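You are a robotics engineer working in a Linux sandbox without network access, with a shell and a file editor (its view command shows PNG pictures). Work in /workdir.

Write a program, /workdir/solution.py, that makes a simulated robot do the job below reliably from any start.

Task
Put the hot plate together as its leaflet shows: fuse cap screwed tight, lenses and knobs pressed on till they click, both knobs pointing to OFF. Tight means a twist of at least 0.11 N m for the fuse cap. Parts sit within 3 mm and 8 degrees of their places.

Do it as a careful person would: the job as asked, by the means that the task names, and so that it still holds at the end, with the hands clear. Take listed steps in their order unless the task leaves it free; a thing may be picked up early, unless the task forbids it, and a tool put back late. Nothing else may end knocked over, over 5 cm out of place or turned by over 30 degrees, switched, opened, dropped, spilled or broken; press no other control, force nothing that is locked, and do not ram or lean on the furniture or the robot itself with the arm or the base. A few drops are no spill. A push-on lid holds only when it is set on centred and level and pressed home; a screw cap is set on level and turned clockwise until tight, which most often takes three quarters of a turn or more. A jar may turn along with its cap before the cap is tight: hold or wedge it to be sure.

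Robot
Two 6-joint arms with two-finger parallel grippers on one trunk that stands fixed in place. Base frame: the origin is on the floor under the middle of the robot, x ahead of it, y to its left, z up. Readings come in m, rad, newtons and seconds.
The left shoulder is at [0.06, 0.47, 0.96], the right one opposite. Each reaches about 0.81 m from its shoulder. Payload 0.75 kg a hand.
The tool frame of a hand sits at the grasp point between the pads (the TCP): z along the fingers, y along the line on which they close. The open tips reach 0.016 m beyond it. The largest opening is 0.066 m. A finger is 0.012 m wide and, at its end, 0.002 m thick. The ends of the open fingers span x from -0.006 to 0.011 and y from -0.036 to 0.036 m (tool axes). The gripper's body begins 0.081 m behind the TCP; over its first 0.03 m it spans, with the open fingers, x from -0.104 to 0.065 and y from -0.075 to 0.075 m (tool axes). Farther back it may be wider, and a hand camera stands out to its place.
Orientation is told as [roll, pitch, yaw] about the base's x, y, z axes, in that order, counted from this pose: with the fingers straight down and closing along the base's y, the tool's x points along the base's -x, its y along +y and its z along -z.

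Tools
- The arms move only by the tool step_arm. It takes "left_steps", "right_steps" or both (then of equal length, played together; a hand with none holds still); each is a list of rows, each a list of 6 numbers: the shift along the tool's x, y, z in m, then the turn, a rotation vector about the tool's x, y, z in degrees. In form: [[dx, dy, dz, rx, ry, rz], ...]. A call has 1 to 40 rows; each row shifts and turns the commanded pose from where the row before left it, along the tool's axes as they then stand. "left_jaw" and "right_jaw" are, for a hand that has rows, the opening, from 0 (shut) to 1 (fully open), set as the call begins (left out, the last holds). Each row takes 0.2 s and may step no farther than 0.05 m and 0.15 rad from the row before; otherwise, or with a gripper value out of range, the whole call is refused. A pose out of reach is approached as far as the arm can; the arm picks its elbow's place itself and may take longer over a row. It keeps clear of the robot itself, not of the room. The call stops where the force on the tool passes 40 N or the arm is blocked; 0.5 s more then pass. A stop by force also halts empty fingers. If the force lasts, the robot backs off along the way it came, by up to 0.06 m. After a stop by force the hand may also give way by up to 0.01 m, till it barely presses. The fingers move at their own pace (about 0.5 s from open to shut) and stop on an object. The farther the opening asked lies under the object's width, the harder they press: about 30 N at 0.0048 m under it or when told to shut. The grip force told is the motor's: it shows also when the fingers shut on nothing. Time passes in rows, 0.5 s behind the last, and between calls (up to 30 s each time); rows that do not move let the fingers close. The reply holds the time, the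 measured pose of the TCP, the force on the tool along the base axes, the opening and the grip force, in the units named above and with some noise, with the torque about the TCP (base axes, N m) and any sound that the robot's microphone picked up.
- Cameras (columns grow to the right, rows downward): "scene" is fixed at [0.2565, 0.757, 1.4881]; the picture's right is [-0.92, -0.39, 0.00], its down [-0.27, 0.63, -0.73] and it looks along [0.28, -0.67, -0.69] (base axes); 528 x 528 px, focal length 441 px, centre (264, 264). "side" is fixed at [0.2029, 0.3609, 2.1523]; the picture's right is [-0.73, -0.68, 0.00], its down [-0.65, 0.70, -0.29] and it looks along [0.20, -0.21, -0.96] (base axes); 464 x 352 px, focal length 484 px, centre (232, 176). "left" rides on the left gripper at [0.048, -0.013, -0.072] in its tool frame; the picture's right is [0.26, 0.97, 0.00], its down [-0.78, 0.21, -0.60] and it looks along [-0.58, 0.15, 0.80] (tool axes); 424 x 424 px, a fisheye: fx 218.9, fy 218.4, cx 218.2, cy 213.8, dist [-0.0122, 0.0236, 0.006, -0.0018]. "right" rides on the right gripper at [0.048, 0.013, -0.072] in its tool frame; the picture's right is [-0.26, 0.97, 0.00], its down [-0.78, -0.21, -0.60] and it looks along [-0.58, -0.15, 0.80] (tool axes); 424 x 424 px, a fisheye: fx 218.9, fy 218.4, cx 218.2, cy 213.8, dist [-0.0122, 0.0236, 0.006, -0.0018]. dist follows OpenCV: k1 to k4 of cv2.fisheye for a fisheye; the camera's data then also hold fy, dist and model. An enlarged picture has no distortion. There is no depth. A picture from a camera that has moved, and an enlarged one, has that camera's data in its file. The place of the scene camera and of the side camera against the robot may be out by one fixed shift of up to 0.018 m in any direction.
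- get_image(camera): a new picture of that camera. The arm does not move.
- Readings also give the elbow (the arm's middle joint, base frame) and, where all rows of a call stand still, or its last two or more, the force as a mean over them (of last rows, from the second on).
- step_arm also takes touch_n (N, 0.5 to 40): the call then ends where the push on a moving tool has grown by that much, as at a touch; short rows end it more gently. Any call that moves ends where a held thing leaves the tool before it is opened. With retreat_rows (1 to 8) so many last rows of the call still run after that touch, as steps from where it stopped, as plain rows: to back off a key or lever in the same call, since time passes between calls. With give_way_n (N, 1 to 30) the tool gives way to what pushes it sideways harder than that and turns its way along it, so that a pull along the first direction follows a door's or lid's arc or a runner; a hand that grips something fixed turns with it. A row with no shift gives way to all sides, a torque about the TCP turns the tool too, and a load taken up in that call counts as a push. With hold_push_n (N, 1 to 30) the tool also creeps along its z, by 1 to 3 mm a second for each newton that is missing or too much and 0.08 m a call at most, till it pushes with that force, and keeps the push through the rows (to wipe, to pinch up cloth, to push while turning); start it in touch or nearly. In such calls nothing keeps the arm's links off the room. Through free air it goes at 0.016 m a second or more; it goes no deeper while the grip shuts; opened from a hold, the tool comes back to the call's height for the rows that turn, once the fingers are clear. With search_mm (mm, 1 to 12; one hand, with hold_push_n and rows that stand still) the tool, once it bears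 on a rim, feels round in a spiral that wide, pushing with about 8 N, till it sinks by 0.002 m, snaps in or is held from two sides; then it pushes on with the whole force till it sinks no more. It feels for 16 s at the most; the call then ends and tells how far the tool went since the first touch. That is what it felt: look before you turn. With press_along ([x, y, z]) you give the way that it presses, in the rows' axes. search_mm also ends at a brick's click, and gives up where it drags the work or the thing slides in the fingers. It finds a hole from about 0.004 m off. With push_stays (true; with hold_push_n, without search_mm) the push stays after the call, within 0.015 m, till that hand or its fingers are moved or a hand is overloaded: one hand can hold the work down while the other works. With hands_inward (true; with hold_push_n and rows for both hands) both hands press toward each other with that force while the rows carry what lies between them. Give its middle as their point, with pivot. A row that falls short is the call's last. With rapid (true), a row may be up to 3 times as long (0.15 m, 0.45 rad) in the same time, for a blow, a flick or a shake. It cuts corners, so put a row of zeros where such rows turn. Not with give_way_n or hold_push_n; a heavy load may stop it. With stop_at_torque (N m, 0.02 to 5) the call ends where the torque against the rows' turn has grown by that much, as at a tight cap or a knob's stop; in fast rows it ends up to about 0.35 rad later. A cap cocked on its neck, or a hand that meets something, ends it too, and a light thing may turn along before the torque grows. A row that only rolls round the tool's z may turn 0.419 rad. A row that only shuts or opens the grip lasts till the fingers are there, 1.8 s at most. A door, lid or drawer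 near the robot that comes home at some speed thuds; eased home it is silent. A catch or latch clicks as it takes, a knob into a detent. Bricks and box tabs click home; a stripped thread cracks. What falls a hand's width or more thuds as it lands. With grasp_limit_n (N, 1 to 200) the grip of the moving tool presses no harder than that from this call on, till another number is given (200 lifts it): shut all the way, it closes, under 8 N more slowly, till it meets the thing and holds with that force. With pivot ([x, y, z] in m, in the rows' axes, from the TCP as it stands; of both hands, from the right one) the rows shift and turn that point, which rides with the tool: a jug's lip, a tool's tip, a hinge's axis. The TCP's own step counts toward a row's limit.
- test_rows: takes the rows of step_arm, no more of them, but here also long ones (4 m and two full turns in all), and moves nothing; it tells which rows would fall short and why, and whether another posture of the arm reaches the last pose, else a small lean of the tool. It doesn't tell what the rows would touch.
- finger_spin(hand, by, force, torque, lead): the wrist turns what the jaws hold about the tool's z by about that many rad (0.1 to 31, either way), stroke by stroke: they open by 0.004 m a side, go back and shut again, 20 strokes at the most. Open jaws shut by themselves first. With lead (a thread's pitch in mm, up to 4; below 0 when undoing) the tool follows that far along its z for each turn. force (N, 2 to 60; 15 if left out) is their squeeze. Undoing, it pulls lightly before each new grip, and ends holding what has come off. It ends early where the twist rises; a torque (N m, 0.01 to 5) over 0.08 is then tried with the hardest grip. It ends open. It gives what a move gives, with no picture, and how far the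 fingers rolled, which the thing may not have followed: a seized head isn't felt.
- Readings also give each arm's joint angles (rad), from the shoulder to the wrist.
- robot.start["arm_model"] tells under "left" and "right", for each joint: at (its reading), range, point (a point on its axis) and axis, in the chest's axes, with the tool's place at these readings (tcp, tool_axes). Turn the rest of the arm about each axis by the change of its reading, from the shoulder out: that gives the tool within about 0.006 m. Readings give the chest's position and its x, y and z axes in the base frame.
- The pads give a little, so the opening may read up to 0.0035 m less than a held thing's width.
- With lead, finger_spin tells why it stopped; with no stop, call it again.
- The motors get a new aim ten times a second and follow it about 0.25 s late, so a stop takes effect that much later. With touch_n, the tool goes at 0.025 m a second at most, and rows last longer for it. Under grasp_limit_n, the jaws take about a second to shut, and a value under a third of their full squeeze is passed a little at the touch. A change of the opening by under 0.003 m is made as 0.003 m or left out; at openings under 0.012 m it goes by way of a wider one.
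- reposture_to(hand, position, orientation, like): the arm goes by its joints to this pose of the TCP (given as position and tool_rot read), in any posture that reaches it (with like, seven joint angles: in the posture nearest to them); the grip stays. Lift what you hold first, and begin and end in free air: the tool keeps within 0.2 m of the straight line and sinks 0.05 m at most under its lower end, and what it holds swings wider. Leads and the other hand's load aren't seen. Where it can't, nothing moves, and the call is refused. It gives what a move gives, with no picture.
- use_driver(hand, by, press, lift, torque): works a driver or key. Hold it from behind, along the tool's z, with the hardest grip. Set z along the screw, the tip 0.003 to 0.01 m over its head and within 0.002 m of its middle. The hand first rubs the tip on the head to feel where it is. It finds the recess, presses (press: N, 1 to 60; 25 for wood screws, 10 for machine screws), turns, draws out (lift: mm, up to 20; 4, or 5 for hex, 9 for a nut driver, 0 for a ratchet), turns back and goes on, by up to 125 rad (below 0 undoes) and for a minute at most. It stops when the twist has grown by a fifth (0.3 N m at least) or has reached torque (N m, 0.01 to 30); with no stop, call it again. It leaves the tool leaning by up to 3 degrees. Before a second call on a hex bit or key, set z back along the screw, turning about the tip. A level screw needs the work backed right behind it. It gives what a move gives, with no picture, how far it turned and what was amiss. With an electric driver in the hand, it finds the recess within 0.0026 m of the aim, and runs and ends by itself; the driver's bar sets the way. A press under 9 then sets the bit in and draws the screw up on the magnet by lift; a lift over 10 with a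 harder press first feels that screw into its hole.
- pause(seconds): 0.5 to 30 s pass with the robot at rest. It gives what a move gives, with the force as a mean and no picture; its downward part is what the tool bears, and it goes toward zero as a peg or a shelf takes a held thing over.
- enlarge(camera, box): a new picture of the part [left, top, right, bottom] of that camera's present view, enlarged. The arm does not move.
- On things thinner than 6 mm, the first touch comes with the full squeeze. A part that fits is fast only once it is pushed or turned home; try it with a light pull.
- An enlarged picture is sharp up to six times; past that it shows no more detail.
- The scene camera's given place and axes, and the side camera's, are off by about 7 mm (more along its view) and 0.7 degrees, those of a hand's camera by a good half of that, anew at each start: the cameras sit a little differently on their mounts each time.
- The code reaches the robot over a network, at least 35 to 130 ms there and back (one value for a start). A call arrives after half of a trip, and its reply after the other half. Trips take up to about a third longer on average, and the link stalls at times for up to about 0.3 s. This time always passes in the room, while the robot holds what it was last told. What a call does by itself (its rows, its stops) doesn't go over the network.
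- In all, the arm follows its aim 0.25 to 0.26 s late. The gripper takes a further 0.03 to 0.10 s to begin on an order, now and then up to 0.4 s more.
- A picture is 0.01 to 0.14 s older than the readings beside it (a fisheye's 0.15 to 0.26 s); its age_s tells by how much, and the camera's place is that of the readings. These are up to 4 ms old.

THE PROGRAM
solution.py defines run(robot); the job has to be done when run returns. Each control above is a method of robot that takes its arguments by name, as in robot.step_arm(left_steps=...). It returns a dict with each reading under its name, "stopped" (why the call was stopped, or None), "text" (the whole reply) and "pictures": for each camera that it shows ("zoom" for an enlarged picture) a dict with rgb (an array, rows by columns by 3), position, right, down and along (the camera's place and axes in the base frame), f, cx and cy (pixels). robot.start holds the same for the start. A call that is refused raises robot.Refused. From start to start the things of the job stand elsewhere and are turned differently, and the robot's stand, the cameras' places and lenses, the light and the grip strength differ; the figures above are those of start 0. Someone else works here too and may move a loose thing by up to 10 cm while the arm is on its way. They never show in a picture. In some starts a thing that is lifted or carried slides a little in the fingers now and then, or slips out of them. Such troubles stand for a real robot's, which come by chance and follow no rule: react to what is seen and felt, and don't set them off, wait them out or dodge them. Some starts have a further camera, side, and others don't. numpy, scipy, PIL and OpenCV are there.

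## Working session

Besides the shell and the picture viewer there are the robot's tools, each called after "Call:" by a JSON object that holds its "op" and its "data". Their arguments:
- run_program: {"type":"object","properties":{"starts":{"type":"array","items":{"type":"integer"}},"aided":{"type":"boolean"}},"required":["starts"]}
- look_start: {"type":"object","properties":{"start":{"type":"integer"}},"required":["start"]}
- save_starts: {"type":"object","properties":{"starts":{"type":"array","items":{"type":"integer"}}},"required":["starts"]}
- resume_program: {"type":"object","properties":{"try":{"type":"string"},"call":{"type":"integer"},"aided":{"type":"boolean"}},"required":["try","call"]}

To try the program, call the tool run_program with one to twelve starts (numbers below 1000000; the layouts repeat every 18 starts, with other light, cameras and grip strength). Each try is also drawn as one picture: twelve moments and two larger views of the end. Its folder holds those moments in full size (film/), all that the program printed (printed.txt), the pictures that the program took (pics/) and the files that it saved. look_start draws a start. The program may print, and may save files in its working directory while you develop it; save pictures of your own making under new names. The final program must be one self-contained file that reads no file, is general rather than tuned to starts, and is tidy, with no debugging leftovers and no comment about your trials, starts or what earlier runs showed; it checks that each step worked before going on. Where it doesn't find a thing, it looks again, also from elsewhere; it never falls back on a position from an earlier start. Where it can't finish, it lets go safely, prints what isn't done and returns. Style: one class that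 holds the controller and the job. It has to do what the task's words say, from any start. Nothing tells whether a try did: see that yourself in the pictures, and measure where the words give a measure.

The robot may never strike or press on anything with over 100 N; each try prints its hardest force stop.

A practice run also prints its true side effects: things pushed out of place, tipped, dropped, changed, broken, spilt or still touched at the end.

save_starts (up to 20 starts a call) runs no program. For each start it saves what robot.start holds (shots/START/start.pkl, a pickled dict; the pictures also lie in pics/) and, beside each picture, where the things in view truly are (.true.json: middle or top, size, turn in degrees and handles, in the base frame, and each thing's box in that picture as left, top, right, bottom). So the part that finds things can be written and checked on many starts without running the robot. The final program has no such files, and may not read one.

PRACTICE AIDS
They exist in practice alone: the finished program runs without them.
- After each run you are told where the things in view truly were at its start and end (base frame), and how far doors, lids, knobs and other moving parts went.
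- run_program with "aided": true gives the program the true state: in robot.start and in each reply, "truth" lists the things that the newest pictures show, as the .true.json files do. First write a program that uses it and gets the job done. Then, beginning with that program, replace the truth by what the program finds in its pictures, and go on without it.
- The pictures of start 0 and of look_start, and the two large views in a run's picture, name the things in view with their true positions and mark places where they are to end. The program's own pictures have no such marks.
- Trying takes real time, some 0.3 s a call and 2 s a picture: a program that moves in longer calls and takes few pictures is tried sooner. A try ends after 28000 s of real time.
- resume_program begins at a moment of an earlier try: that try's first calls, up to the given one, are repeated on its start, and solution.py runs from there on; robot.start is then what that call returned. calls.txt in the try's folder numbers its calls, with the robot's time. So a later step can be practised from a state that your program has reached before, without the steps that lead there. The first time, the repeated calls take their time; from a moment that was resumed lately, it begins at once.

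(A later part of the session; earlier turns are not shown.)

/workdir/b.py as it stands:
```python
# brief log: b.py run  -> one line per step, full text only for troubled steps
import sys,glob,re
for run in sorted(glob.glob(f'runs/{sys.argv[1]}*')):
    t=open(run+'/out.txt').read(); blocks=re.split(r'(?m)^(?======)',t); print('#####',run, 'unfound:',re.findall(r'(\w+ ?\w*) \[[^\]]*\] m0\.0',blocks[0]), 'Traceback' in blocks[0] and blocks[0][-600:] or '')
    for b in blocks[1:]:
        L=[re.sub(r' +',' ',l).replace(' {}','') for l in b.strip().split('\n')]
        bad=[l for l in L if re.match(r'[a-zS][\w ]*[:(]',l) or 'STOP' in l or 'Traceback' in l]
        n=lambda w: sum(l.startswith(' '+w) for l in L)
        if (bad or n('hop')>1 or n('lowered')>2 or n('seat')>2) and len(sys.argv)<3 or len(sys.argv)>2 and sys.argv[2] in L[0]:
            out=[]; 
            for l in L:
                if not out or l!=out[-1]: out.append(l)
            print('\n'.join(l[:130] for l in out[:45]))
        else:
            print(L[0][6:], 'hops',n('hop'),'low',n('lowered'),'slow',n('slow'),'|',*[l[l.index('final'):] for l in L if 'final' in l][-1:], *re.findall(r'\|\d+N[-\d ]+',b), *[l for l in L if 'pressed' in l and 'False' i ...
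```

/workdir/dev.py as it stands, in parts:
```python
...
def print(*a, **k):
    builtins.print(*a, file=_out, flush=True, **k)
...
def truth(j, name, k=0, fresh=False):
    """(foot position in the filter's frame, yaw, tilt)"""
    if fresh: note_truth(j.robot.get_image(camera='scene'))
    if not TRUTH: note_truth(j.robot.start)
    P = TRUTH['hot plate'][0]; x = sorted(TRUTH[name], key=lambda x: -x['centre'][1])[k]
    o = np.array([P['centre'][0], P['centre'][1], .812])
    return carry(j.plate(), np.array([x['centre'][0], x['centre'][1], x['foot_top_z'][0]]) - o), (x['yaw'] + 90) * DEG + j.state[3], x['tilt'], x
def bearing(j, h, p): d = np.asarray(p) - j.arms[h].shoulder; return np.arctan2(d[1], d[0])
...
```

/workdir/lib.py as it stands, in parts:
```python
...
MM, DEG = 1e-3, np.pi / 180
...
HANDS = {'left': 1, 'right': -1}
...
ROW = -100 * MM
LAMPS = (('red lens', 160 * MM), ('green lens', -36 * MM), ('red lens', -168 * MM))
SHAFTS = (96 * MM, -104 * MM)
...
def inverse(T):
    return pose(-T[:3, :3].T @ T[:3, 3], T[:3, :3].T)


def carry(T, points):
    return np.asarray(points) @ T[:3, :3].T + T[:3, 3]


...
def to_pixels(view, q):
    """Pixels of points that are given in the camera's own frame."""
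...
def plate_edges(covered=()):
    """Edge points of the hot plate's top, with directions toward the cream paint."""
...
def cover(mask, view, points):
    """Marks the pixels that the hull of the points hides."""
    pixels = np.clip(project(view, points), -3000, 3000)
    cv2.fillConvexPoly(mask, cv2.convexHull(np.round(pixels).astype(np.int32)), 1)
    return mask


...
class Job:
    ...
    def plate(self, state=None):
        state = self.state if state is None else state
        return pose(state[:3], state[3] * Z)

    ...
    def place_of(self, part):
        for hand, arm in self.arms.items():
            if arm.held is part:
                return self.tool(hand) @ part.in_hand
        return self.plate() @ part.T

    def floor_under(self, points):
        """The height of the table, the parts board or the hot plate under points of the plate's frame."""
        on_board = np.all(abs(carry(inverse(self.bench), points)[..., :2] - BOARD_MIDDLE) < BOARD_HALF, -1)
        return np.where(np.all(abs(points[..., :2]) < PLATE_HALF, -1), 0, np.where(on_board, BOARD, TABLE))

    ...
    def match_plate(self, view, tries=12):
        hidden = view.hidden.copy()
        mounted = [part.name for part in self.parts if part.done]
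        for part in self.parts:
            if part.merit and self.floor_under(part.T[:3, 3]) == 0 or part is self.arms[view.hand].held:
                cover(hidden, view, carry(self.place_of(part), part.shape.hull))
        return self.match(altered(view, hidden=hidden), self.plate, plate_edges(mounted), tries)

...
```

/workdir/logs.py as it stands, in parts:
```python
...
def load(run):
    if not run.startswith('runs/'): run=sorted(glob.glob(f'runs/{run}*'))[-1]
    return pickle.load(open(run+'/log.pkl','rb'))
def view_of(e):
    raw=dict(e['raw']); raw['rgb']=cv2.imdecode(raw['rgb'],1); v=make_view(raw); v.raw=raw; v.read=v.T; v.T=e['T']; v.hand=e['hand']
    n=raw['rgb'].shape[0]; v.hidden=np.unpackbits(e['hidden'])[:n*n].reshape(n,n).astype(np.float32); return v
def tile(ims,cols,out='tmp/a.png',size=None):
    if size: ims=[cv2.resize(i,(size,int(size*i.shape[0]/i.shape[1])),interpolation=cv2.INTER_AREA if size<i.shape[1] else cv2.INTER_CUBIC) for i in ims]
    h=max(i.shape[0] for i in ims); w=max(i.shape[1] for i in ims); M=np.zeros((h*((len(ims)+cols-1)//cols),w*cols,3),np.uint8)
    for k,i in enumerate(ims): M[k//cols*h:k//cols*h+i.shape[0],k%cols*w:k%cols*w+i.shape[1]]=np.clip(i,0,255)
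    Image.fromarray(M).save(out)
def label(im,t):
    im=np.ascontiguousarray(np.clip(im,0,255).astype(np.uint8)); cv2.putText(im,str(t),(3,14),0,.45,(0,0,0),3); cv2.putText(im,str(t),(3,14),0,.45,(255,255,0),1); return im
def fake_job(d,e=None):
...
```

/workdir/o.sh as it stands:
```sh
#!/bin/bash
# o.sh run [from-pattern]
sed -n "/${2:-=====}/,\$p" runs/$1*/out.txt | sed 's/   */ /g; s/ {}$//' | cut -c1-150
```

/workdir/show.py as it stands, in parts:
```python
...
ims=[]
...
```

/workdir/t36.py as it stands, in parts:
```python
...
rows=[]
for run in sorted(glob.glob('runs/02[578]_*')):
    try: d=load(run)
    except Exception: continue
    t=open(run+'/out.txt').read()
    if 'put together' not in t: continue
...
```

View /workdir/runs/030_start119/film.png

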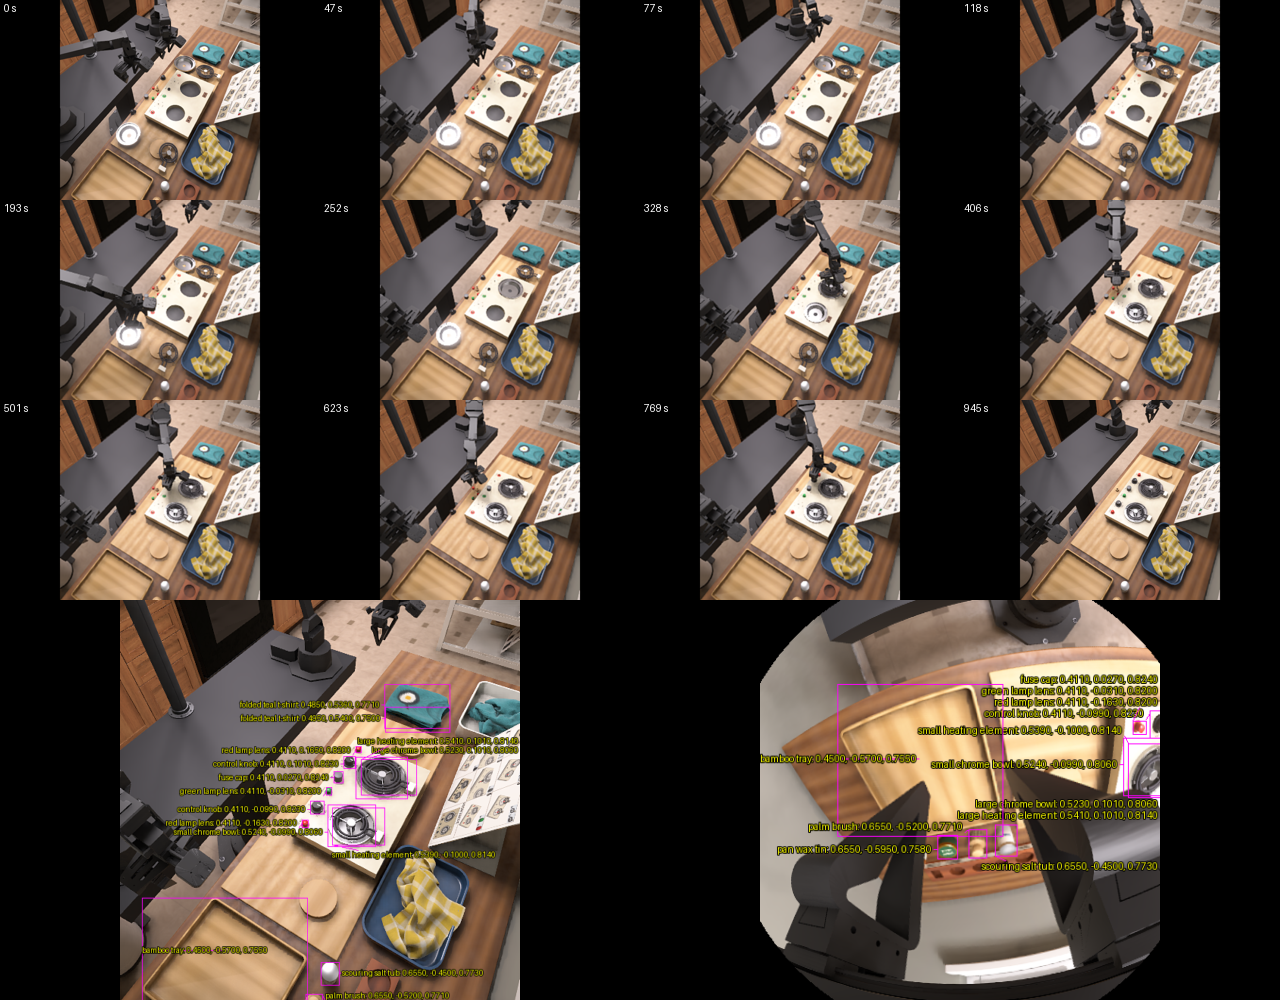

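```bash
cd /workdir; cat logs.py; cat > t37.py <<'E'
from logs import *
import sys,glob
for run in sorted(glob.glob(f'runs/{sys.argv[1]}*')):
    d=load(run); C=[c for c in d['calls'] if c['tag']=='fuse cap']; print(run)
    for c in C[-int(sys.argv[2]):]:
        r=c['reply']; h=min(HANDS,key=lambda h:abs(r[h+'_position'][1]))
        R=Rotation.from_euler('xyz',r[h+'_tool_rot']).as_matrix()*[-1,1,-1]
        print(f"{r['clock']:.1f}",h[0],(np.array(r[h+'_position'])*1e3).round(1),'tilt %.0f'%(np.arccos(-R[2,2])/DEG),'yaw %.1f'%(np.arctan2(R[1,1],R[0,1])/DEG),'T',r[h+'_torque'],'Tz %.2f'%(-R[:,2]@r[h+'_torque']),'F',r[h+'_contact_force'],'w %.1f'%(r[h+'_grip_width']*1e3),r[h+'_finger_force'],'lag',((c[h][0]-c[h][1])*1e3).round(0))
E
python3 t37.py 030_start110 36; python3 t37.py 030_start121 26
```

```text
import pickle, glob, sys
from lib import *
from PIL import Image
np.set_printoptions(precision=3, suppress=True, linewidth=200)
def load(run):
    if not run.startswith('runs/'): run=sorted(glob.glob(f'runs/{run}*'))[-1]
    return pickle.load(open(run+'/log.pkl','rb'))
def view_of(e):
    raw=dict(e['raw']); raw['rgb']=cv2.imdecode(raw['rgb'],1); v=make_view(raw); v.raw=raw; v.read=v.T; v.T=e['T']; v.hand=e['hand']
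    n=raw['rgb'].shape[0]; v.hidden=np.unpackbits(e['hidden'])[:n*n].reshape(n,n).astype(np.float32); return v
def tile(ims,cols,out='tmp/a.png',size=None):
    if size: ims=[cv2.resize(i,(size,int(size*i.shape[0]/i.shape[1])),interpolation=cv2.INTER_AREA if size<i.shape[1] else cv2.INTER_CUBIC) for i in ims]
    h=max(i.shape[0] for i in ims); w=max(i.shape[1] for i in ims); M=np.zeros((h*((len(ims)+cols-1)//cols),w*cols,3),np.uint8)
    for k,i in enumerate(ims): M[k//cols*h:k//cols*h+i.shape[0],k%cols*w:k%cols*w+i.shape[1]]=np.clip(i,0,255)
    Image.fromarray(M).save(out)
def label(im,t):
    im=np.ascontiguousarray(np.clip(im,0,255).astype(np.uint8)); cv2.putText(im,str(t),(3,14),0,.45,(0,0,0),3); cv2.putText(im,str(t),(3,14),0,.45,(255,255,0),1); return im
def fake_job(d,e=None):
    j=Job(Record(start=d['start']))
    if e is None: j.state,j.cov=d['state'].copy(),d['cov'].copy()
    else:
        j.state,j.cov=e['state'].copy(),e['cov'].astype(float); j.reading=dict(j.reading); j.reading[e['hand']+'_grip_width']=e['opening']
        for h in HANDS: j.arms[h].q=e['q'][h]
        for p,(n,T,m,dn) in zip(j.parts,e.get('parts',[])): p.T,p.merit,p.done=T,m,dn
    return j
runs/030_start110
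710.7 r [511.2 -22.1 841. ] tilt 31 yaw 180.0 T [0.01, -0.24, -0.11] Tz 0.03 F [-12.5, -9.4, 0.9] w 40.6 0.0 lag [-6. 13. -8.  4. 13. -6.]
711.4 r [510.2 -22.2 840.8] tilt 31 yaw -179.9 T [0.01, -0.09, -0.04] Tz 0.01 F [-3.8, -3.3, 2.3] w 40.6 0.2 lag [ -1.  15. -13.   3.  14.  -3.]
712.8 r [509.9 -22.2 840.3] tilt 31 yaw -179.7 T [0.1, -0.04, -0.08] Tz -0.05 F [-10.4, -7.3, -0.1] w 25.7 19.8 lag [ 1.  9. -0.  2. -3. -1.]
714.9 r [508.9 -21.  841.3] tilt 31 yaw 150.7 T [-0.22, 0.46, 0.1] Tz -0.06 F [9.9, 8.3, 0.0] w 25.7 20.8 lag [  5. -16.  14. -13. -22.  15.]
717.1 r [506.7 -18.7 841.6] tilt 32 yaw 120.3 T [0.39, 0.07, 0.07] Tz -0.14 F [-10.3, -12.7, 0.7] w 25.4 19.7 lag [  2.  13. -11.  -3.   2.  -4.]
719.2 r [506.3 -17.3 840.5] tilt 31 yaw 91.2 T [0.42, 0.02, 0.12] Tz -0.11 F [-11.5, -15.5, 0.2] w 25.4 20.0 lag [  1.  14. -11.  -7.   4.   1.]
720.2 r [507.7 -16.5 842.4] tilt 31 yaw 91.0 T [-0.18, 0.13, -0.11] Tz -0.00 F [0.6, 1.8, 3.1] w 40.6 0.0 lag [ 1. 10.  2. -5. -3.  0.]
724.3 r [509.3 -22.3 839. ] tilt 30 yaw -179.8 T [0.04, -0.24, -0.08] Tz 0.05 F [-14.1, -10.8, 1.6] w 40.6 0.0 lag [-4. 11. -4.  6. -1. -4.]
725.2 r [510.5 -21.8 840.7] tilt 31 yaw -179.7 T [0.05, -0.25, -0.14] Tz 0.01 F [-14.1, -10.4, 0.6] w 40.6 0.2 lag [-3. 12. -6.  1.  1.  4.]
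726.3 r [510.5 -21.1 841.1] tilt 31 yaw -179.6 T [-0.31, 0.24, 0.2] Tz 0.05 F [8.2, 5.0, 6.3] w 25.7 21.3 lag [-0.  7.  5. -4. -6. -1.]
728.5 r [509.1 -20.3 842.4] tilt 31 yaw 149.9 T [-0.1, 0.44, 0.08] Tz -0.10 F [12.5, 9.5, -1.6] w 25.7 21.2 lag [  1. -13.  12.  -4.  -9. -10.]
730.6 r [507.5 -18.4 842.8] tilt 31 yaw 120.9 T [0.51, -0.07, 0.07] Tz -0.15 F [-7.5, -9.8, 1.0] w 25.7 21.1 lag [-1. 12.  4. -8. -3. -7.]
732.8 r [506.8 -17.2 841.7] tilt 31 yaw 91.2 T [0.46, 0.03, 0.08] Tz -0.17 F [-10.1, -13.0, 3.3] w 25.7 21.1 lag [-3. 13.  5. -7. -3. -4.]
734.2 r [506.8 -17.3 841.8] tilt 31 yaw 91.2 T [0.22, -0.17, 0.13] Tz 0.00 F [-7.5, -9.5, 0.0] w 40.9 0.0 lag [-3. 13.  7. -8. -5. -4.]
738.4 r [512.1 -26.4 835.9] tilt 30 yaw 179.7 T [0.03, -0.24, -0.07] Tz 0.06 F [-15.2, -10.8, 0.7] w 40.9 0.1 lag [ 0. 10. -0. -0. -3. -9.]
739.2 r [511.4 -21.6 840.8] tilt 31 yaw -179.7 T [0.0, -0.25, -0.1] Tz 0.04 F [-4.2, -2.9, -3.7] w 40.9 0.0 lag [  3. -15.   6.   0.  -4.  -4.]
740.4 r [510.3 -20.3 841.7] tilt 31 yaw -179.7 T [0.18, 0.04, -0.1] Tz -0.11 F [1.7, 0.3, -0.3] w 26.0 20.5 lag [ -0. -11.  -1.  -0.  -1.  -4.]
742.5 r [509.7 -19.5 842.4] tilt 31 yaw 151.4 T [-0.08, 0.36, 0.23] Tz 0.06 F [10.6, 9.0, -0.2] w 26.0 19.8 lag [ -2. -15.  17.  -2. -14.  16.]
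743.5 r [510.1 -20.  842.4] tilt 31 yaw 150.7 T [-0.14, 0.23, 0.06] Tz -0.01 F [9.5, 7.8, -1.7] w 40.9 0.1 lag [ -2. -15.  17.   3. -15.  -1.]
745.2 r [510.4 -24.3 838.9] tilt 31 yaw 179.4 T [0.03, -0.22, -0.1] Tz 0.03 F [-13.8, -10.9, 2.2] w 40.9 0.1 lag [ -2.  16. -15.  -2.   8.  -3.]
746.1 r [511.6 -22.9 840.4] tilt 30 yaw -179.6 T [0.19, -0.2, -0.14] Tz -0.02 F [-14.1, -10.8, 0.6] w 40.9 0.1 lag [ 3. 11. -6. -2. -1. -2.]
746.8 r [510.6 -21.4 839.1] tilt 30 yaw -179.6 T [-0.08, 0.18, 0.08] Tz -0.02 F [14.0, 10.2, -3.6] w 40.9 0.1 lag [  2. -15.   4.  -0.  -5.  -2.]
747.7 r [510.4 -21.4 838.8] tilt 31 yaw -179.9 T [-0.04, -0.07, 0.01] Tz 0.04 F [8.0, 5.6, -5.1] w 40.9 0.0 lag [ -2. -19.   6.   6.  -2.  -6.]
748.4 r [510.6 -21.7 839.6] tilt 31 yaw -179.8 T [0.05, -0.26, -0.17] Tz -0.01 F [16.4, 13.0, -5.1] w 40.9 0.0 lag [ -2. -22.   8.   2.   1.  -4.]
749.6 r [510.2 -21.9 839.4] tilt 31 yaw -179.8 T [-0.13, 0.25, 0.12] Tz -0.02 F [21.6, 17.2, -0.2] w 25.7 21.0 lag [ -1. -10.  -0.  -2.   3.   5.]
751.8 r [508.6 -21.  840.7] tilt 31 yaw 151.7 T [-0.14, 0.31, 0.25] Tz 0.11 F [14.7, 12.9, 0.4] w 26.0 21.1 lag [  2. -10.  -2. -11.  -2.  34.]
752.7 r [509.3 -21.9 840.7] tilt 31 yaw 150.6 T [0.21, -0.19, -0.08] Tz -0.04 F [6.3, 4.0, -6.5] w 40.9 0.0 lag [ 2. -9. -3.  1. -1.  7.]
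754.5 r [511.  -21.  847.6] tilt 31 yaw 179.8 T [0.04, -0.22, -0.11] Tz 0.02 F [-13.9, -10.5, 1.8] w 40.9 0.0 lag [ -1.  25. -13.   0.   4.  -1.]
755.3 r [510.2 -20.7 843.7] tilt 31 yaw -179.6 T [-0.08, -0.06, 0.02] Tz 0.05 F [-8.6, -5.5, 1.8] w 40.9 0.1 lag [ -2.  29. -15.  -4.   6.   6.]
756.1 r [510.2 -22.6 838.9] tilt 30 yaw -179.9 T [0.05, 0.02, -0.03] Tz -0.04 F [-11.3, -8.7, 1.5] w 40.9 0.2 lag [ -3.  26. -16.  -2.   6.   7.]
756.8 r [511.  -22.6 840.3] tilt 30 yaw 179.9 T [-0.22, 0.15, 0.16] Tz 0.07 F [8.9, 7.2, -3.0] w 40.9 0.0 lag [ -3.   2. -13.   8.   4.   2.]
757.8 r [510.1 -22.3 840.4] tilt 30 yaw -180.0 T [0.14, -0.3, -0.2] Tz -0.02 F [-3.7, -1.9, -0.8] w 25.7 27.0 lag [ -2. -11.  -3.  -0.  -2.   3.]
759.9 r [510.5 -18.  841.7] tilt 32 yaw 151.1 T [-0.11, 0.25, 0.17] Tz 0.06 F [15.7, 13.5, -0.4] w 25.4 27.0 lag [ -1. -18.  13. -13.  -1.  22.]
760.9 r [510.1 -19.4 840.7] tilt 32 yaw 150.4 T [0.1, -0.01, -0.03] Tz -0.05 F [12.4, 10.5, -4.3] w 40.6 0.0 lag [ -1. -16.   9.  -6.  -0.   2.]
762.6 r [507.9 -20.6 870.6] tilt 31 yaw 150.6 T [0.25, -0.15, -0.1] Tz -0.08 F [3.8, 2.7, -7.0] w 40.6 0.1 lag [ -0. -19.  -8. -13.   5.  11.]
763.4 r [508.1 -20.6 871.1] tilt 31 yaw 150.6 T [0.24, -0.16, -0.1] Tz -0.08 F [3.2, 2.3, -5.2] w 40.6 0.1 lag [  0. -18.  -8. -14.   5.  11.]
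runs/030_start121
568.2 l [415.8  35.3 839.7] tilt 6 yaw 70.6 T [0.32, 0.05, 0.02] Tz -0.00 F [10.6, -13.1, -0.7] w 25.5 19.4 lag [ -1. -14.   9.   8. -12.  -5.]
570.4 l [415.8  33.8 840.6] tilt 9 yaw 40.8 T [0.49, 0.02, -0.01] Tz -0.03 F [7.7, -8.5, -2.0] w 25.5 19.3 lag [  1. -11.   1.   5.  -5.  -4.]
572.5 l [415.2  32.5 842.1] tilt 12 yaw 11.2 T [-0.17, -0.13, 0.08] Tz 0.05 F [-10.6, 10.7, -0.7] w 25.5 19.4 lag [  1.  14. -14.  11.   7. -18.]
574.7 l [413.6  30.  843.9] tilt 14 yaw -20.3 T [-0.12, -0.23, 0.14] Tz 0.07 F [-10.7, 12.1, -0.5] w 25.8 20.2 lag [  2.   9.  -6.  12.   2. -14.]
575.6 l [413.6  28.4 845.8] tilt 14 yaw -20.6 T [-0.15, -0.25, 0.07] Tz -0.00 F [-12.4, 12.8, 0.6] w 40.8 0.0 lag [ 2.  8.  2.  5. -2. -7.]
581.0 l [414.3  36.5 840.4] tilt 5 yaw 100.2 T [-0.24, -0.09, -0.04] Tz -0.02 F [-9.7, 13.6, -0.5] w 40.8 0.0 lag [ 3. 11. -4.  3.  1.  3.]
582.5 l [413.6  35.8 840.2] tilt 5 yaw 100.2 T [-0.19, -0.04, 0.0] Tz 0.02 F [-5.9, 8.1, 0.3] w 25.8 18.7 lag [-0. 10. -3. -1.  1.  0.]
584.6 l [416.7  35.1 840.1] tilt 7 yaw 72.0 T [0.07, -0.12, 0.12] Tz 0.10 F [7.2, -9.2, -2.4] w 25.8 18.9 lag [ -2. -13.   4.   3.  -1. -19.]
586.8 l [415.9  33.7 840.5] tilt 9 yaw 40.5 T [-0.17, -0.28, 0.09] Tz 0.05 F [3.9, -5.6, -5.1] w 25.8 18.9 lag [  1. -14.   3.  -2.  -0.  -7.]
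588.9 l [414.8  33.6 842. ] tilt 11 yaw 11.3 T [-0.13, -0.2, 0.13] Tz 0.08 F [-9.2, 10.8, 1.0] w 25.8 18.9 lag [  3.   7.  -4.   4.  -3. -21.]
591.1 l [414.2  31.7 843.8] tilt 14 yaw -19.7 T [-0.09, -0.17, 0.18] Tz 0.13 F [-11.1, 12.2, -1.7] w 25.8 18.9 lag [  5.   7.  -8.   5.   2. -19.]
592.0 l [411.9  28.2 843.9] tilt 14 yaw -20.7 T [0.16, 0.04, 0.01] Tz 0.04 F [-0.1, -0.5, 0.9] w 40.8 0.1 lag [-1.  7. -8.  2.  8. -7.]
597.4 l [414.6  35.1 843. ] tilt 5 yaw 100.6 T [-0.14, 0.05, -0.01] Tz 0.00 F [-4.4, 6.3, 1.8] w 40.8 0.0 lag [-0. 11. -7. -0.  8. -1.]
598.2 l [414.3  36.2 840.8] tilt 5 yaw 100.9 T [-0.27, -0.16, -0.03] Tz -0.00 F [-10.8, 13.6, 0.2] w 40.8 0.0 lag [-5. 10. -1.  1. -0. -6.]
599.6 l [414.4  36.  841. ] tilt 5 yaw 100.9 T [-0.18, -0.06, 0.0] Tz 0.02 F [-9.8, 13.0, 1.0] w 25.8 19.7 lag [-2. 10. -1. -2.  1.  2.]
601.8 l [417.6  35.1 840.6] tilt 7 yaw 72.1 T [-0.03, 0.14, 0.2] Tz 0.21 F [8.1, -9.7, -2.0] w 25.8 19.8 lag [  4. -13.   9.  -3.  -3. -16.]
602.7 l [417.4  35.1 839.5] tilt 7 yaw 71.4 T [0.13, 0.28, 0.08] Tz 0.09 F [9.9, -12.7, -1.9] w 41.1 0.1 lag [  3. -12.   4.  -2.   3.  -4.]
604.5 l [413.5  36.8 840.8] tilt 5 yaw 100.2 T [-0.25, -0.06, 0.01] Tz 0.03 F [-10.6, 13.2, -0.4] w 41.1 0.0 lag [ 6. 14. -8. -8.  6. 10.]
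605.3 l [414.3  35.4 840.2] tilt 6 yaw 100.7 T [-0.29, -0.08, 0.01] Tz 0.04 F [-10.2, 13.3, -0.1] w 41.1 0.1 lag [ 3. 12. -5. -2.  5.  9.]
606.1 l [414.   37.1 839.5] tilt 5 yaw 101.1 T [0.22, 0.14, -0.02] Tz -0.04 F [10.9, -14.7, -1.9] w 41.1 0.0 lag [  0. -13.   4.  -3.   1.   9.]
606.9 l [415.   36.4 839.8] tilt 5 yaw 101.1 T [0.05, 0.12, 0.08] Tz 0.07 F [6.6, -9.6, -3.3] w 41.1 0.0 lag [  1. -15.   5.  -9.  -4.   9.]
608.0 l [415.3  36.2 838.7] tilt 5 yaw 101.1 T [-0.22, -0.03, -0.05] Tz -0.03 F [2.6, -3.8, -1.6] w 25.5 29.7 lag [ -2. -11.  -1.  -0.   5.   0.]
610.1 l [415.3  35.5 839. ] tilt 6 yaw 72.2 T [0.21, 0.11, 0.17] Tz 0.16 F [10.4, -13.2, -4.3] w 25.8 29.3 lag [ -2. -16.   4.   4.  -1. -23.]
611.1 l [415.6  35.2 839.3] tilt 6 yaw 71.3 T [0.19, 0.15, 0.03] Tz 0.02 F [11.9, -14.5, -2.5] w 40.8 0.0 lag [ -2. -15.   4.   4.   1.  -6.]
612.9 l [415.   36.3 873. ] tilt 6 yaw 71.0 T [-0.18, -0.25, 0.01] Tz 0.01 F [1.2, -2.7, -6.4] w 40.8 0.0 lag [ -1. -13. -12.   8.  10.  -9.]
613.6 l [415.1  36.2 873.4] tilt 6 yaw 71.0 T [-0.16, -0.23, -0.01] Tz -0.01 F [0.1, -1.0, -6.4] w 40.8 0.1 lag [ -1. -12. -12.   8.  10.  -9.]
```

```bash
cd /workdir; cat > t38.py <<'E'
from logs import *
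import sys,glob,re
for run in sorted(glob.glob('runs/02[578]_*')):
    try: d=load(run)
    except Exception: continue
    ys=[]
    for e in d['log']:
        if e['tag'] in('fuse cap','red lens') and e.get('truth'):
            t=e['truth']; t=t['things'] if isinstance(t,dict) else t
            for x in t:
                if x['name']=='fuse cap' and x['foot_top_z'][0]>.805 and x['foot_top_z'][0]<.818: ys.append((x['yaw'],x['foot_top_z'][0]))
    if not ys: print(run,'none'); continue
    y=np.array(ys)[:,0]; dy=-((np.diff(y)+200)%360-200)
    t=open(run+'/out.txt').read(); b=t[t.index('===== fuse cap'):]
    print(run[5:], re.findall(r'final tilt \d+ > (\d+)',b)[0],'total',dy.sum(),[int(v) for v in dy if v],re.findall(r'\|\d+N[-\d ]+',b)[-5:])
E
python3 t38.py
```

```text
025_start50 20 total 721.0 [122, 122, 121, 119, 113, 120, 4] ['|22N -0 -10 7 4 ', '|22N -1 -9 -3 6 ', '|22N -1 -5 -2 4    ', '|22N 2 -5 1 12 ', '|29N 36  ']
025_start53 5 total 722.0 [122, 120, 120, 120, 121, 119] ['|22N 1 -1 1 4 ', '|22N 2 -3 -3 8 ', '|22N 1 -1 -1 4 ', '|22N -3 -7 1 31 ', '|22N 20  ']
025_start56 25 total 809.0 [90, 91, 79, 88, 91, 84, 89, 92, 89, 16] ['|22N 0 -2 1 ', '|22N 5 -2 4 ', '|22N -4 -7 -3 ', '|22N 25 ', '|22N 30  ']
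025_start57 20 total 752.0 [113, 110, 106, 111, 94, 108, 109, 1] ['|29N 3 -10 0 7 ', '|29N -1 -6 8 12 ', '|37N 1 -0 -3 6    ', '|37N 43 ', '|37N 41  ']
025_start65 10 total 809.0 [120, 120, 120, 121, 120, 120, 88] ['|22N 5 2 2 0 ', '|22N -0 -1 1 4    ', '|22N -1 -1 -0 3 ', '|22N 1 -2 29 ', '|22N 29  ']
027_start30 10 total 808.0 [122, 121, 121, 121, 120, 120, 83] ['|22N 1 1 2 8 ', '|22N 4 1 1 1    ', '|22N -2 -8 26 ', '|22N 20 ', '|29N 43  ']
027_start46 10 total 736.0 [120, 121, 113, 117, 116, 119, 30] ['|22N -1 4 3 5 ', '|22N -2 3 2 3 ', '|22N 2 15 ', '|22N 13 20 ', '|29N 12 21  ']
027_start53 5 total 823.0 [121, 120, 119, 120, 120, 120, 103] ['|22N 1 -5 6 5 ', '|22N -4 -1 -1 2 ', '|22N -1 -4 -2 22 ', '|22N 17 ', '|29N 36  ']
027_start58 0 total 810.0 [121, 124, 121, 120, 121, 120, 83] ['|22N 6 5 1 4 ', '|22N 6 4 3 11 ', '|22N 9 5 3 5    ', '|22N 6 1 35 ', '|22N 28  ']
028_start72 40 total 810.0 [119, 120, 119, 120, 120, 120, 92] ['|22N 2 -7 -5 -0    ', '|22N 5 -6 -2 10 ', '|22N 0 -7 1 1 ', '|22N 2 -2 -5 21 ', '|22N 20  ']
028_start74 25 total 803.0 [-2, 3, 91, 83, 90, 91, 89, 90, 91, 85, 91, 1] ['|22N -1 -4 -5    ', '|22N -6 -3 12 ', '|22N -2 -0 9 ', '|22N 17 ', '|22N 19  ']
028_start75 20 total 824.0 [108, 112, 110, 109, 114, 106, 111, 54] ['|22N 4 -4 2 5 ', '|22N -2 -2 7 5 ', '|22N 2 -10 2 6 ', '|22N 4 17 ', '|22N 24  ']
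028_start77 5 total 809.0 [120, 122, 119, 122, 119, 120, 87] ['|22N -3 2 -3 3 ', '|22N 3 2 -1 5 ', '|22N 6 0 2 5 ', '|22N 1 -1 21 ', '|22N 24  ']
028_start79 5 total 807.0 [-3, 120, 120, 119, 120, 120, 118, 93] ['|22N 3 -2 -1 19 ', '|22N -2 -4 4 32 ', '|22N 18    ', '|29N 24  ', '|200N -3  ']
028_start83 10 total 809.0 [121, 119, 90, 121, 120, 120, 118] ['|22N -5 -1 -1 8 ', '|22N -1 -2 -1 1 ', '|22N -6 2 1 1 ', '|22N -1 1 0 21 ', '|22N 21  ']
028_start87 15 total 808.0 [120, 120, 120, 119, 119, 120, 90] ['|22N 5 -6 -2 1 ', '|22N 4 -2 -1 3 ', '|22N 3 -1 1 22 ', '|22N 17 ', '|29N 29  ']
```

```bash
cd /workdir; ./o.sh 030_start119 "===== knob" | head -70; python3 b.py 030_start108 "red lens" | head -50; python3 b.py 030_start110 "small bowl" | grep -A14 "=====" | head -30
```

```text
===== knob t 734 call 384
 hop left cost 0.6 final tilt 1 > 0
 best #122 knob True s0.69 m2.86 [-197. 131. -60.] tilt 0 0.4 1.8 -0.9
 taken #123 s0.70 26.4 27.5
 unanchored #124 (60, 96)
 grip #125 s0.75 0.1 0.2 -0.0 1.1 -0.4 2.3
 unanchored #126 (52, 95)
 grip #127 s0.72 0.0 0.0 -0.1 0.0 0.0 0.1
 lowered 1.2 0.1 11.8 F 9.2
 unanchored #128 (59, 97)
 grip #129 s0.70 -0.0 0.0 0.0 -0.2 0.0 -0.7
 lowered 1.2 -0.4 11.8 F 15.4
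 unanchored #130 (51, 82)
 grip #131 s0.70 0.0 -0.0 0.1 0.1 0.0 0.3
 lowered 1.3 0.6 11.5 F 16.0
 unanchored #132 (55, 94)
 grip #133 s0.71 -0.0 0.0 0.1 -0.1 0.0 -0.6
 lowered 1.7 -0.9 11.7 F 10.3
 unanchored #134 (54, 94)
 grip #135 s0.73 0.0 -0.0 0.0 0.1 0.0 0.3
 lowered 1.8 -1.0 11.6 F 17.0
 unanchored #136 (56, 89)
 grip #137 s0.71 -0.0 0.1 0.2 0.2 -0.1 -0.0
 lowered 0.6 -1.0 11.8 F 10.8
knob: it does not go in
 lowered -0.6 0.9 -0.2 F 10.0
 hop left cost 0.7 final tilt 5 > 5
 best #139 knob True s0.68 m2.88 [-198. 130. -60.] tilt 0 -1.8 -1.0 0.1
 taken #140 s0.69 27.0 26.8
 grip #142 s0.68 -0.3 0.1 1.3 -1.1 0.3 -2.7
 grip #144 s0.67 0.0 0.1 0.2 0.1 0.0 0.1
 lowered 0.8 -0.5 1.4 F 12.2
 pressed True n 4 drift [-0.3 0.2 -1. ] F 19.4 ['snap']
 seat #146 s0.63 0.1 -0.1 0.3 -0.7 0.2 0.2 ['snap']
===== knob t 891 call 501
 hop right cost 1.4 final tilt 23 > 10
 best #148 knob True s0.77 m2.74 [-218. -200. -63.] tilt 31 -2.1 -1.0 -1.0
 taken #149 s0.68 27.0 27.0
 grip #151 s0.68 1.6 0.9 0.2 0.9 -0.4 0.4
 grip #153 s0.71 -0.0 0.1 -0.0 0.2 -0.1 0.4
 lowered -0.1 -0.2 1.9 F 4.6
 pressed True n 6 drift [ 0.5 -0.2 -1.5] F 19.3 ['snap']
 seat #155 s0.68 0.2 0.0 0.3 -0.2 0.2 -1.3 ['snap']
The hot plate is put together.
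peak MB 240 cpu 242
##### runs/030_start108 unfound: [] 
large bowl t 258 call 17 hops 1 low 1 slow 0 | final tilt 10 > 10  seat #45 s0.85 -0.5 0.0 0.2 0.1 0.4 -69.7 []
small bowl t 298 call 46 hops 1 low 1 slow 0 | final tilt 30 > 30  seat #50 s0.69 0.5 0.7 -0.2 0.3 0.2 100.3 []
large element t 344 call 80 hops 1 low 2 slow 1 | final tilt 25 > 25  seat #58 s0.69 -1.0 -0.9 0.4 0.1 -0.0 -0.1 []
small element t 396 call 120 hops 1 low 1 slow 0 | final tilt 35 > 35  seat #64 s0.57 -0.5 -0.2 0.4 -0.3 0.1 -0.5 []
fuse t 435 call 148 hops 1 low 1 slow 0 | final tilt 10 > 10  seat #73 s0.73 0.6 -0.9 0.4 -1.3 -0.6 9.5 []
fuse cap t 476 call 177 hops 1 low 1 slow 0 | final tilt 40 > 40 |0N -0  |22N -0 -5 1 2  |22N 2 -8 -8 4  |22N 3 -2 -7 3  |22N 2 -0 -7 7  |22N 0 -2 -2 5  |22N -2 -5 -2 5  |22N 5 -1 -2 17  |22N 22  |27N 24    |0N -0 |22N -0 -5 1 2 |22N 2 -8 -8 4 |22N 3 -2 -7 3 |22N 2 -0 -7 7 |22N 0 -2 -2 5 |22N -2 -5 -2 5 |22N 5 -1 -2 17 |22N 22 |27N 24 seat #95 s0.68 -0.3 0.3 -3.4 -0.2 -3.4 0.0 []
===== red lens t 690 call 286
 hop left cost 0.0 final tilt 0 > 0
 best #97 red lens False s0.30 m0.79 [-218. 129. -52.] tilt 90 -20.7 -0.3 8.3
red lens: it is not where it was
 search red lens
 best #102 red lens True s0.97 m2.38 [-172. 40. -60.] tilt 0
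 hop left cost 2.4 final tilt 15 > 15
 best #104 red lens True s0.88 m2.16 [-171. 39. -60.] tilt 0 0.6 -0.7 -0.1
 taken #105 s0.84 14.9 30.0
 grip #107 s0.88 0.6 -0.7 0.5 -0.0 0.0 0.0
 grip #109 s0.88 -0.0 0.0 0.6 -0.0 -0.0 0.0
 lowered 1.2 -0.7 2.4 F 7.5
 pressed True n 6 drift [-0.6 0.1 -2.1] F 16.6 ['snap']
 seat #111 s0.99 -0.2 0.1 0.7 -0.0 0.2 -68.5 ['snap']
green lens t 743 call 318 hops 1 low 1 slow 1 | final tilt 20 > 20  seat #120 s0.95 2.3 -0.1 0.1 -0.1 0.1 -29.3 ['snap']
===== red lens t 787 call 353
 hop right cost 2.5 final tilt 25 > 25
 best #122 red lens True s0.78 m2.27 [-224. 3. -71.] tilt 0 1.1 0.5 1.7
 taken #123 s0.93 14.9 30.4
 grip #125 s0.67 -0.1 1.2 0.3 0.5 0.0 -0.2
 grip #127 s0.70 -0.3 -0.2 -0.4 -0.3 -0.0 0.0
 lowered 0.2 0.4 0.9 F 11.3
 pressed True n 7 drift [-1.4 -0.6 -3.2] F 22.8 ['snap']
 seat #129 s0.90 -0.2 0.0 0.1 -0.2 0.3 39.8 ['snap']
knob t 840 call 388 hops 1 low 1 slow 0 | final tilt 0 > 0  seat #138 s0.65 0.0 -0.2 0.8 -0.5 -0.2 1.2 ['snap']
knob t 882 call 416 hops 1 low 1 slow 0 | final tilt 15 > 15 peak MB 243 cpu 235
===== small bowl t 324 call 55
 search small bowl
 best #56 small bowl True s0.83 m2.60 [-131. -315. -60.] tilt 0
 hop right cost 1.1 final tilt 15 > 15
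 best #57 small bowl True s0.75 m2.46 [-130. -315. -60.] tilt 0 0.2 0.4 0.0
 taken #58 s0.83 3.4 27.2
 grip #59 s0.73 4.0 -3.9 -5.6 -3.3 1.0 -3.4
 grip #60 s0.73 -0.3 -0.1 -0.6 -0.1 -0.0 -0.1
 lowered 1.2 1.5 0.9 F 6.6
 seat #61 s0.83 1.1 0.4 0.6 -0.5 0.2 -30.0 []
large element t 438 call 100 hops 1 low 1 slow 0 | final tilt 35 > 35  seat #67 s0.59 -0.8 0.2 0.5 -0.2 -0.0 0.6 []
small element t 485 call 130 hops 1 low 1 slow 0 | final tilt 25 > 25  seat #73 s0.64 -0.8 -0.3 0.7 -0.5 -0.1 0.4 []
fuse t 524 call 162 hops 1 low 1 slow 0 | final tilt 20 > 20  seat #82 s0.87 0.6 -0.2 -0.7 -0.0 0.2 0.2 []
fuse cap t 557 call 193 hops 1 low 1 slow 0 | final tilt 30 > 30 |0N 1 2 -6  |22N -1 -6 0  |22N -3 -2 0     |22N 2 -6 3  |22N 1 -0 -1  |22N -6 -3 3  |22N -1 -4 -4  |22N -0 -7 4  |22N 2 -3 1  |22N -1 -4 -4  |22N 15  |22N 18  |30N 12    |22N 2 -6 3 |22N 1 -0 -1 |22N -6 -3 3 |22N -1 -4 -4 |22N -0 -7 4 |22N 2 -3 1 |22N -1 -4 -4 |22N 15 |22N 18 |30N 12 seat #107 s0.71 -0.0 -0.0 -4.3 0.1 -0.2 0.0 []
red lens t 763 call 323 hops 1 low 1 slow 0 | final tilt 5 > 5  seat #116 s0.92 -0.2 0.1 0.3 0.4 0.3 9.6 ['snap']
```

```bash
cd /workdir; cat show.py; cat > t39.py <<'E'
from logs import *
d=load(sys.argv[1]); ims=[]
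for k in map(int,sys.argv[2:]):
    e=d['log'][k]; v=view_of(e); j=fake_job(d,e)
    for f in d['log'][k+1].get('fits',[])[:1]:
        if f['held']:
            p=[p for p in j.parts if p.name==f['name'] and not p.done]; p=max(p,key=lambda part:(part.merit>0,part.T[1,3])); p.in_hand=inverse(f['tool'])@f['T']; j.arms[e['hand']].held=p
    hidden=v.hidden.copy()
    for part in j.parts:
        if part.merit and j.floor_under(part.T[:3,3])==0 or part is j.arms[v.hand].held: cover(hidden,v,carry(j.place_of(part),part.shape.hull))
    m=j.match_plate(v); print(k,e['match'],m.agree,m.seen,(m.step*1e3).round(1))
    S=2; im=cv2.resize(v.raw['rgb'],None,fx=S,fy=S,interpolation=cv2.INTER_CUBIC).astype(float); im[cv2.resize(hidden,None,fx=S,fy=S)>0]*=[.8,.8,1.3]
    im=np.clip(im,0,255).astype(np.uint8)
    pts=plate_edges([p.name for p in j.parts if p.done])[0]; q=carry(m.T,carry(inverse(v.T)@j.plate(),pts)); at=to_pixels(v,q)
    for a in at:
        if 0<=a[0]<423 and 0<=a[1]<423 and hidden[int(a[1]),int(a[0])]==0: cv2.circle(im,tuple(((a+.5)*S).astype(int)),1,(0,255,0),-1)
    ims.append(label(im,k))
tile(ims,2)
E
python3 t39.py 030_start119 126 143
```

```text
# show.py run cols size filter...   (filter: substring of tag, or index ranges a-b)
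from logs import *
d=load(sys.argv[1]); cols,size=int(sys.argv[2]),int(sys.argv[3]); F=sys.argv[4:]
def want(k,e):
    for f in F:
        if f=='zooms' and 'dist' not in e['raw']: return True
        if f[0].isdigit():
            a=f.split('-')
            if int(a[0])<=k<=int(a[-1]): return True
        elif f in e['tag']: return True
ims=[]
for k,e in enumerate(d['log']):
    if want(k,e):
        im=view_of(e).raw['rgb'].copy()
        for pts,col in e.get('marks',[]):
            for u in pts:
                if np.all(abs(u)<2000): cv2.circle(im,tuple(np.round(u*16).astype(int)),14,col,-1,cv2.LINE_AA,shift=4)
        ims.append(label(cv2.resize(im,(size,size),interpolation=cv2.INTER_AREA if size<424 else cv2.INTER_CUBIC),f"{k} {e['hand'][0]} {e.get('note',e['tag'])}"))
tile(ims,cols)
126 (52, 95, [-0.3, 2.0, 1.8], [-0.03, -0.06, 0.01]) 63 96 [  3.3   2.7   3.    1.9 -14.9  -8.3]
143 (103, 121, [-0.2, -0.3, 0.1], [-0.07, -0.02, 0.05]) 104 123 [-0.2 -0.3  0.1 -1.4 -0.3  0.8]
```

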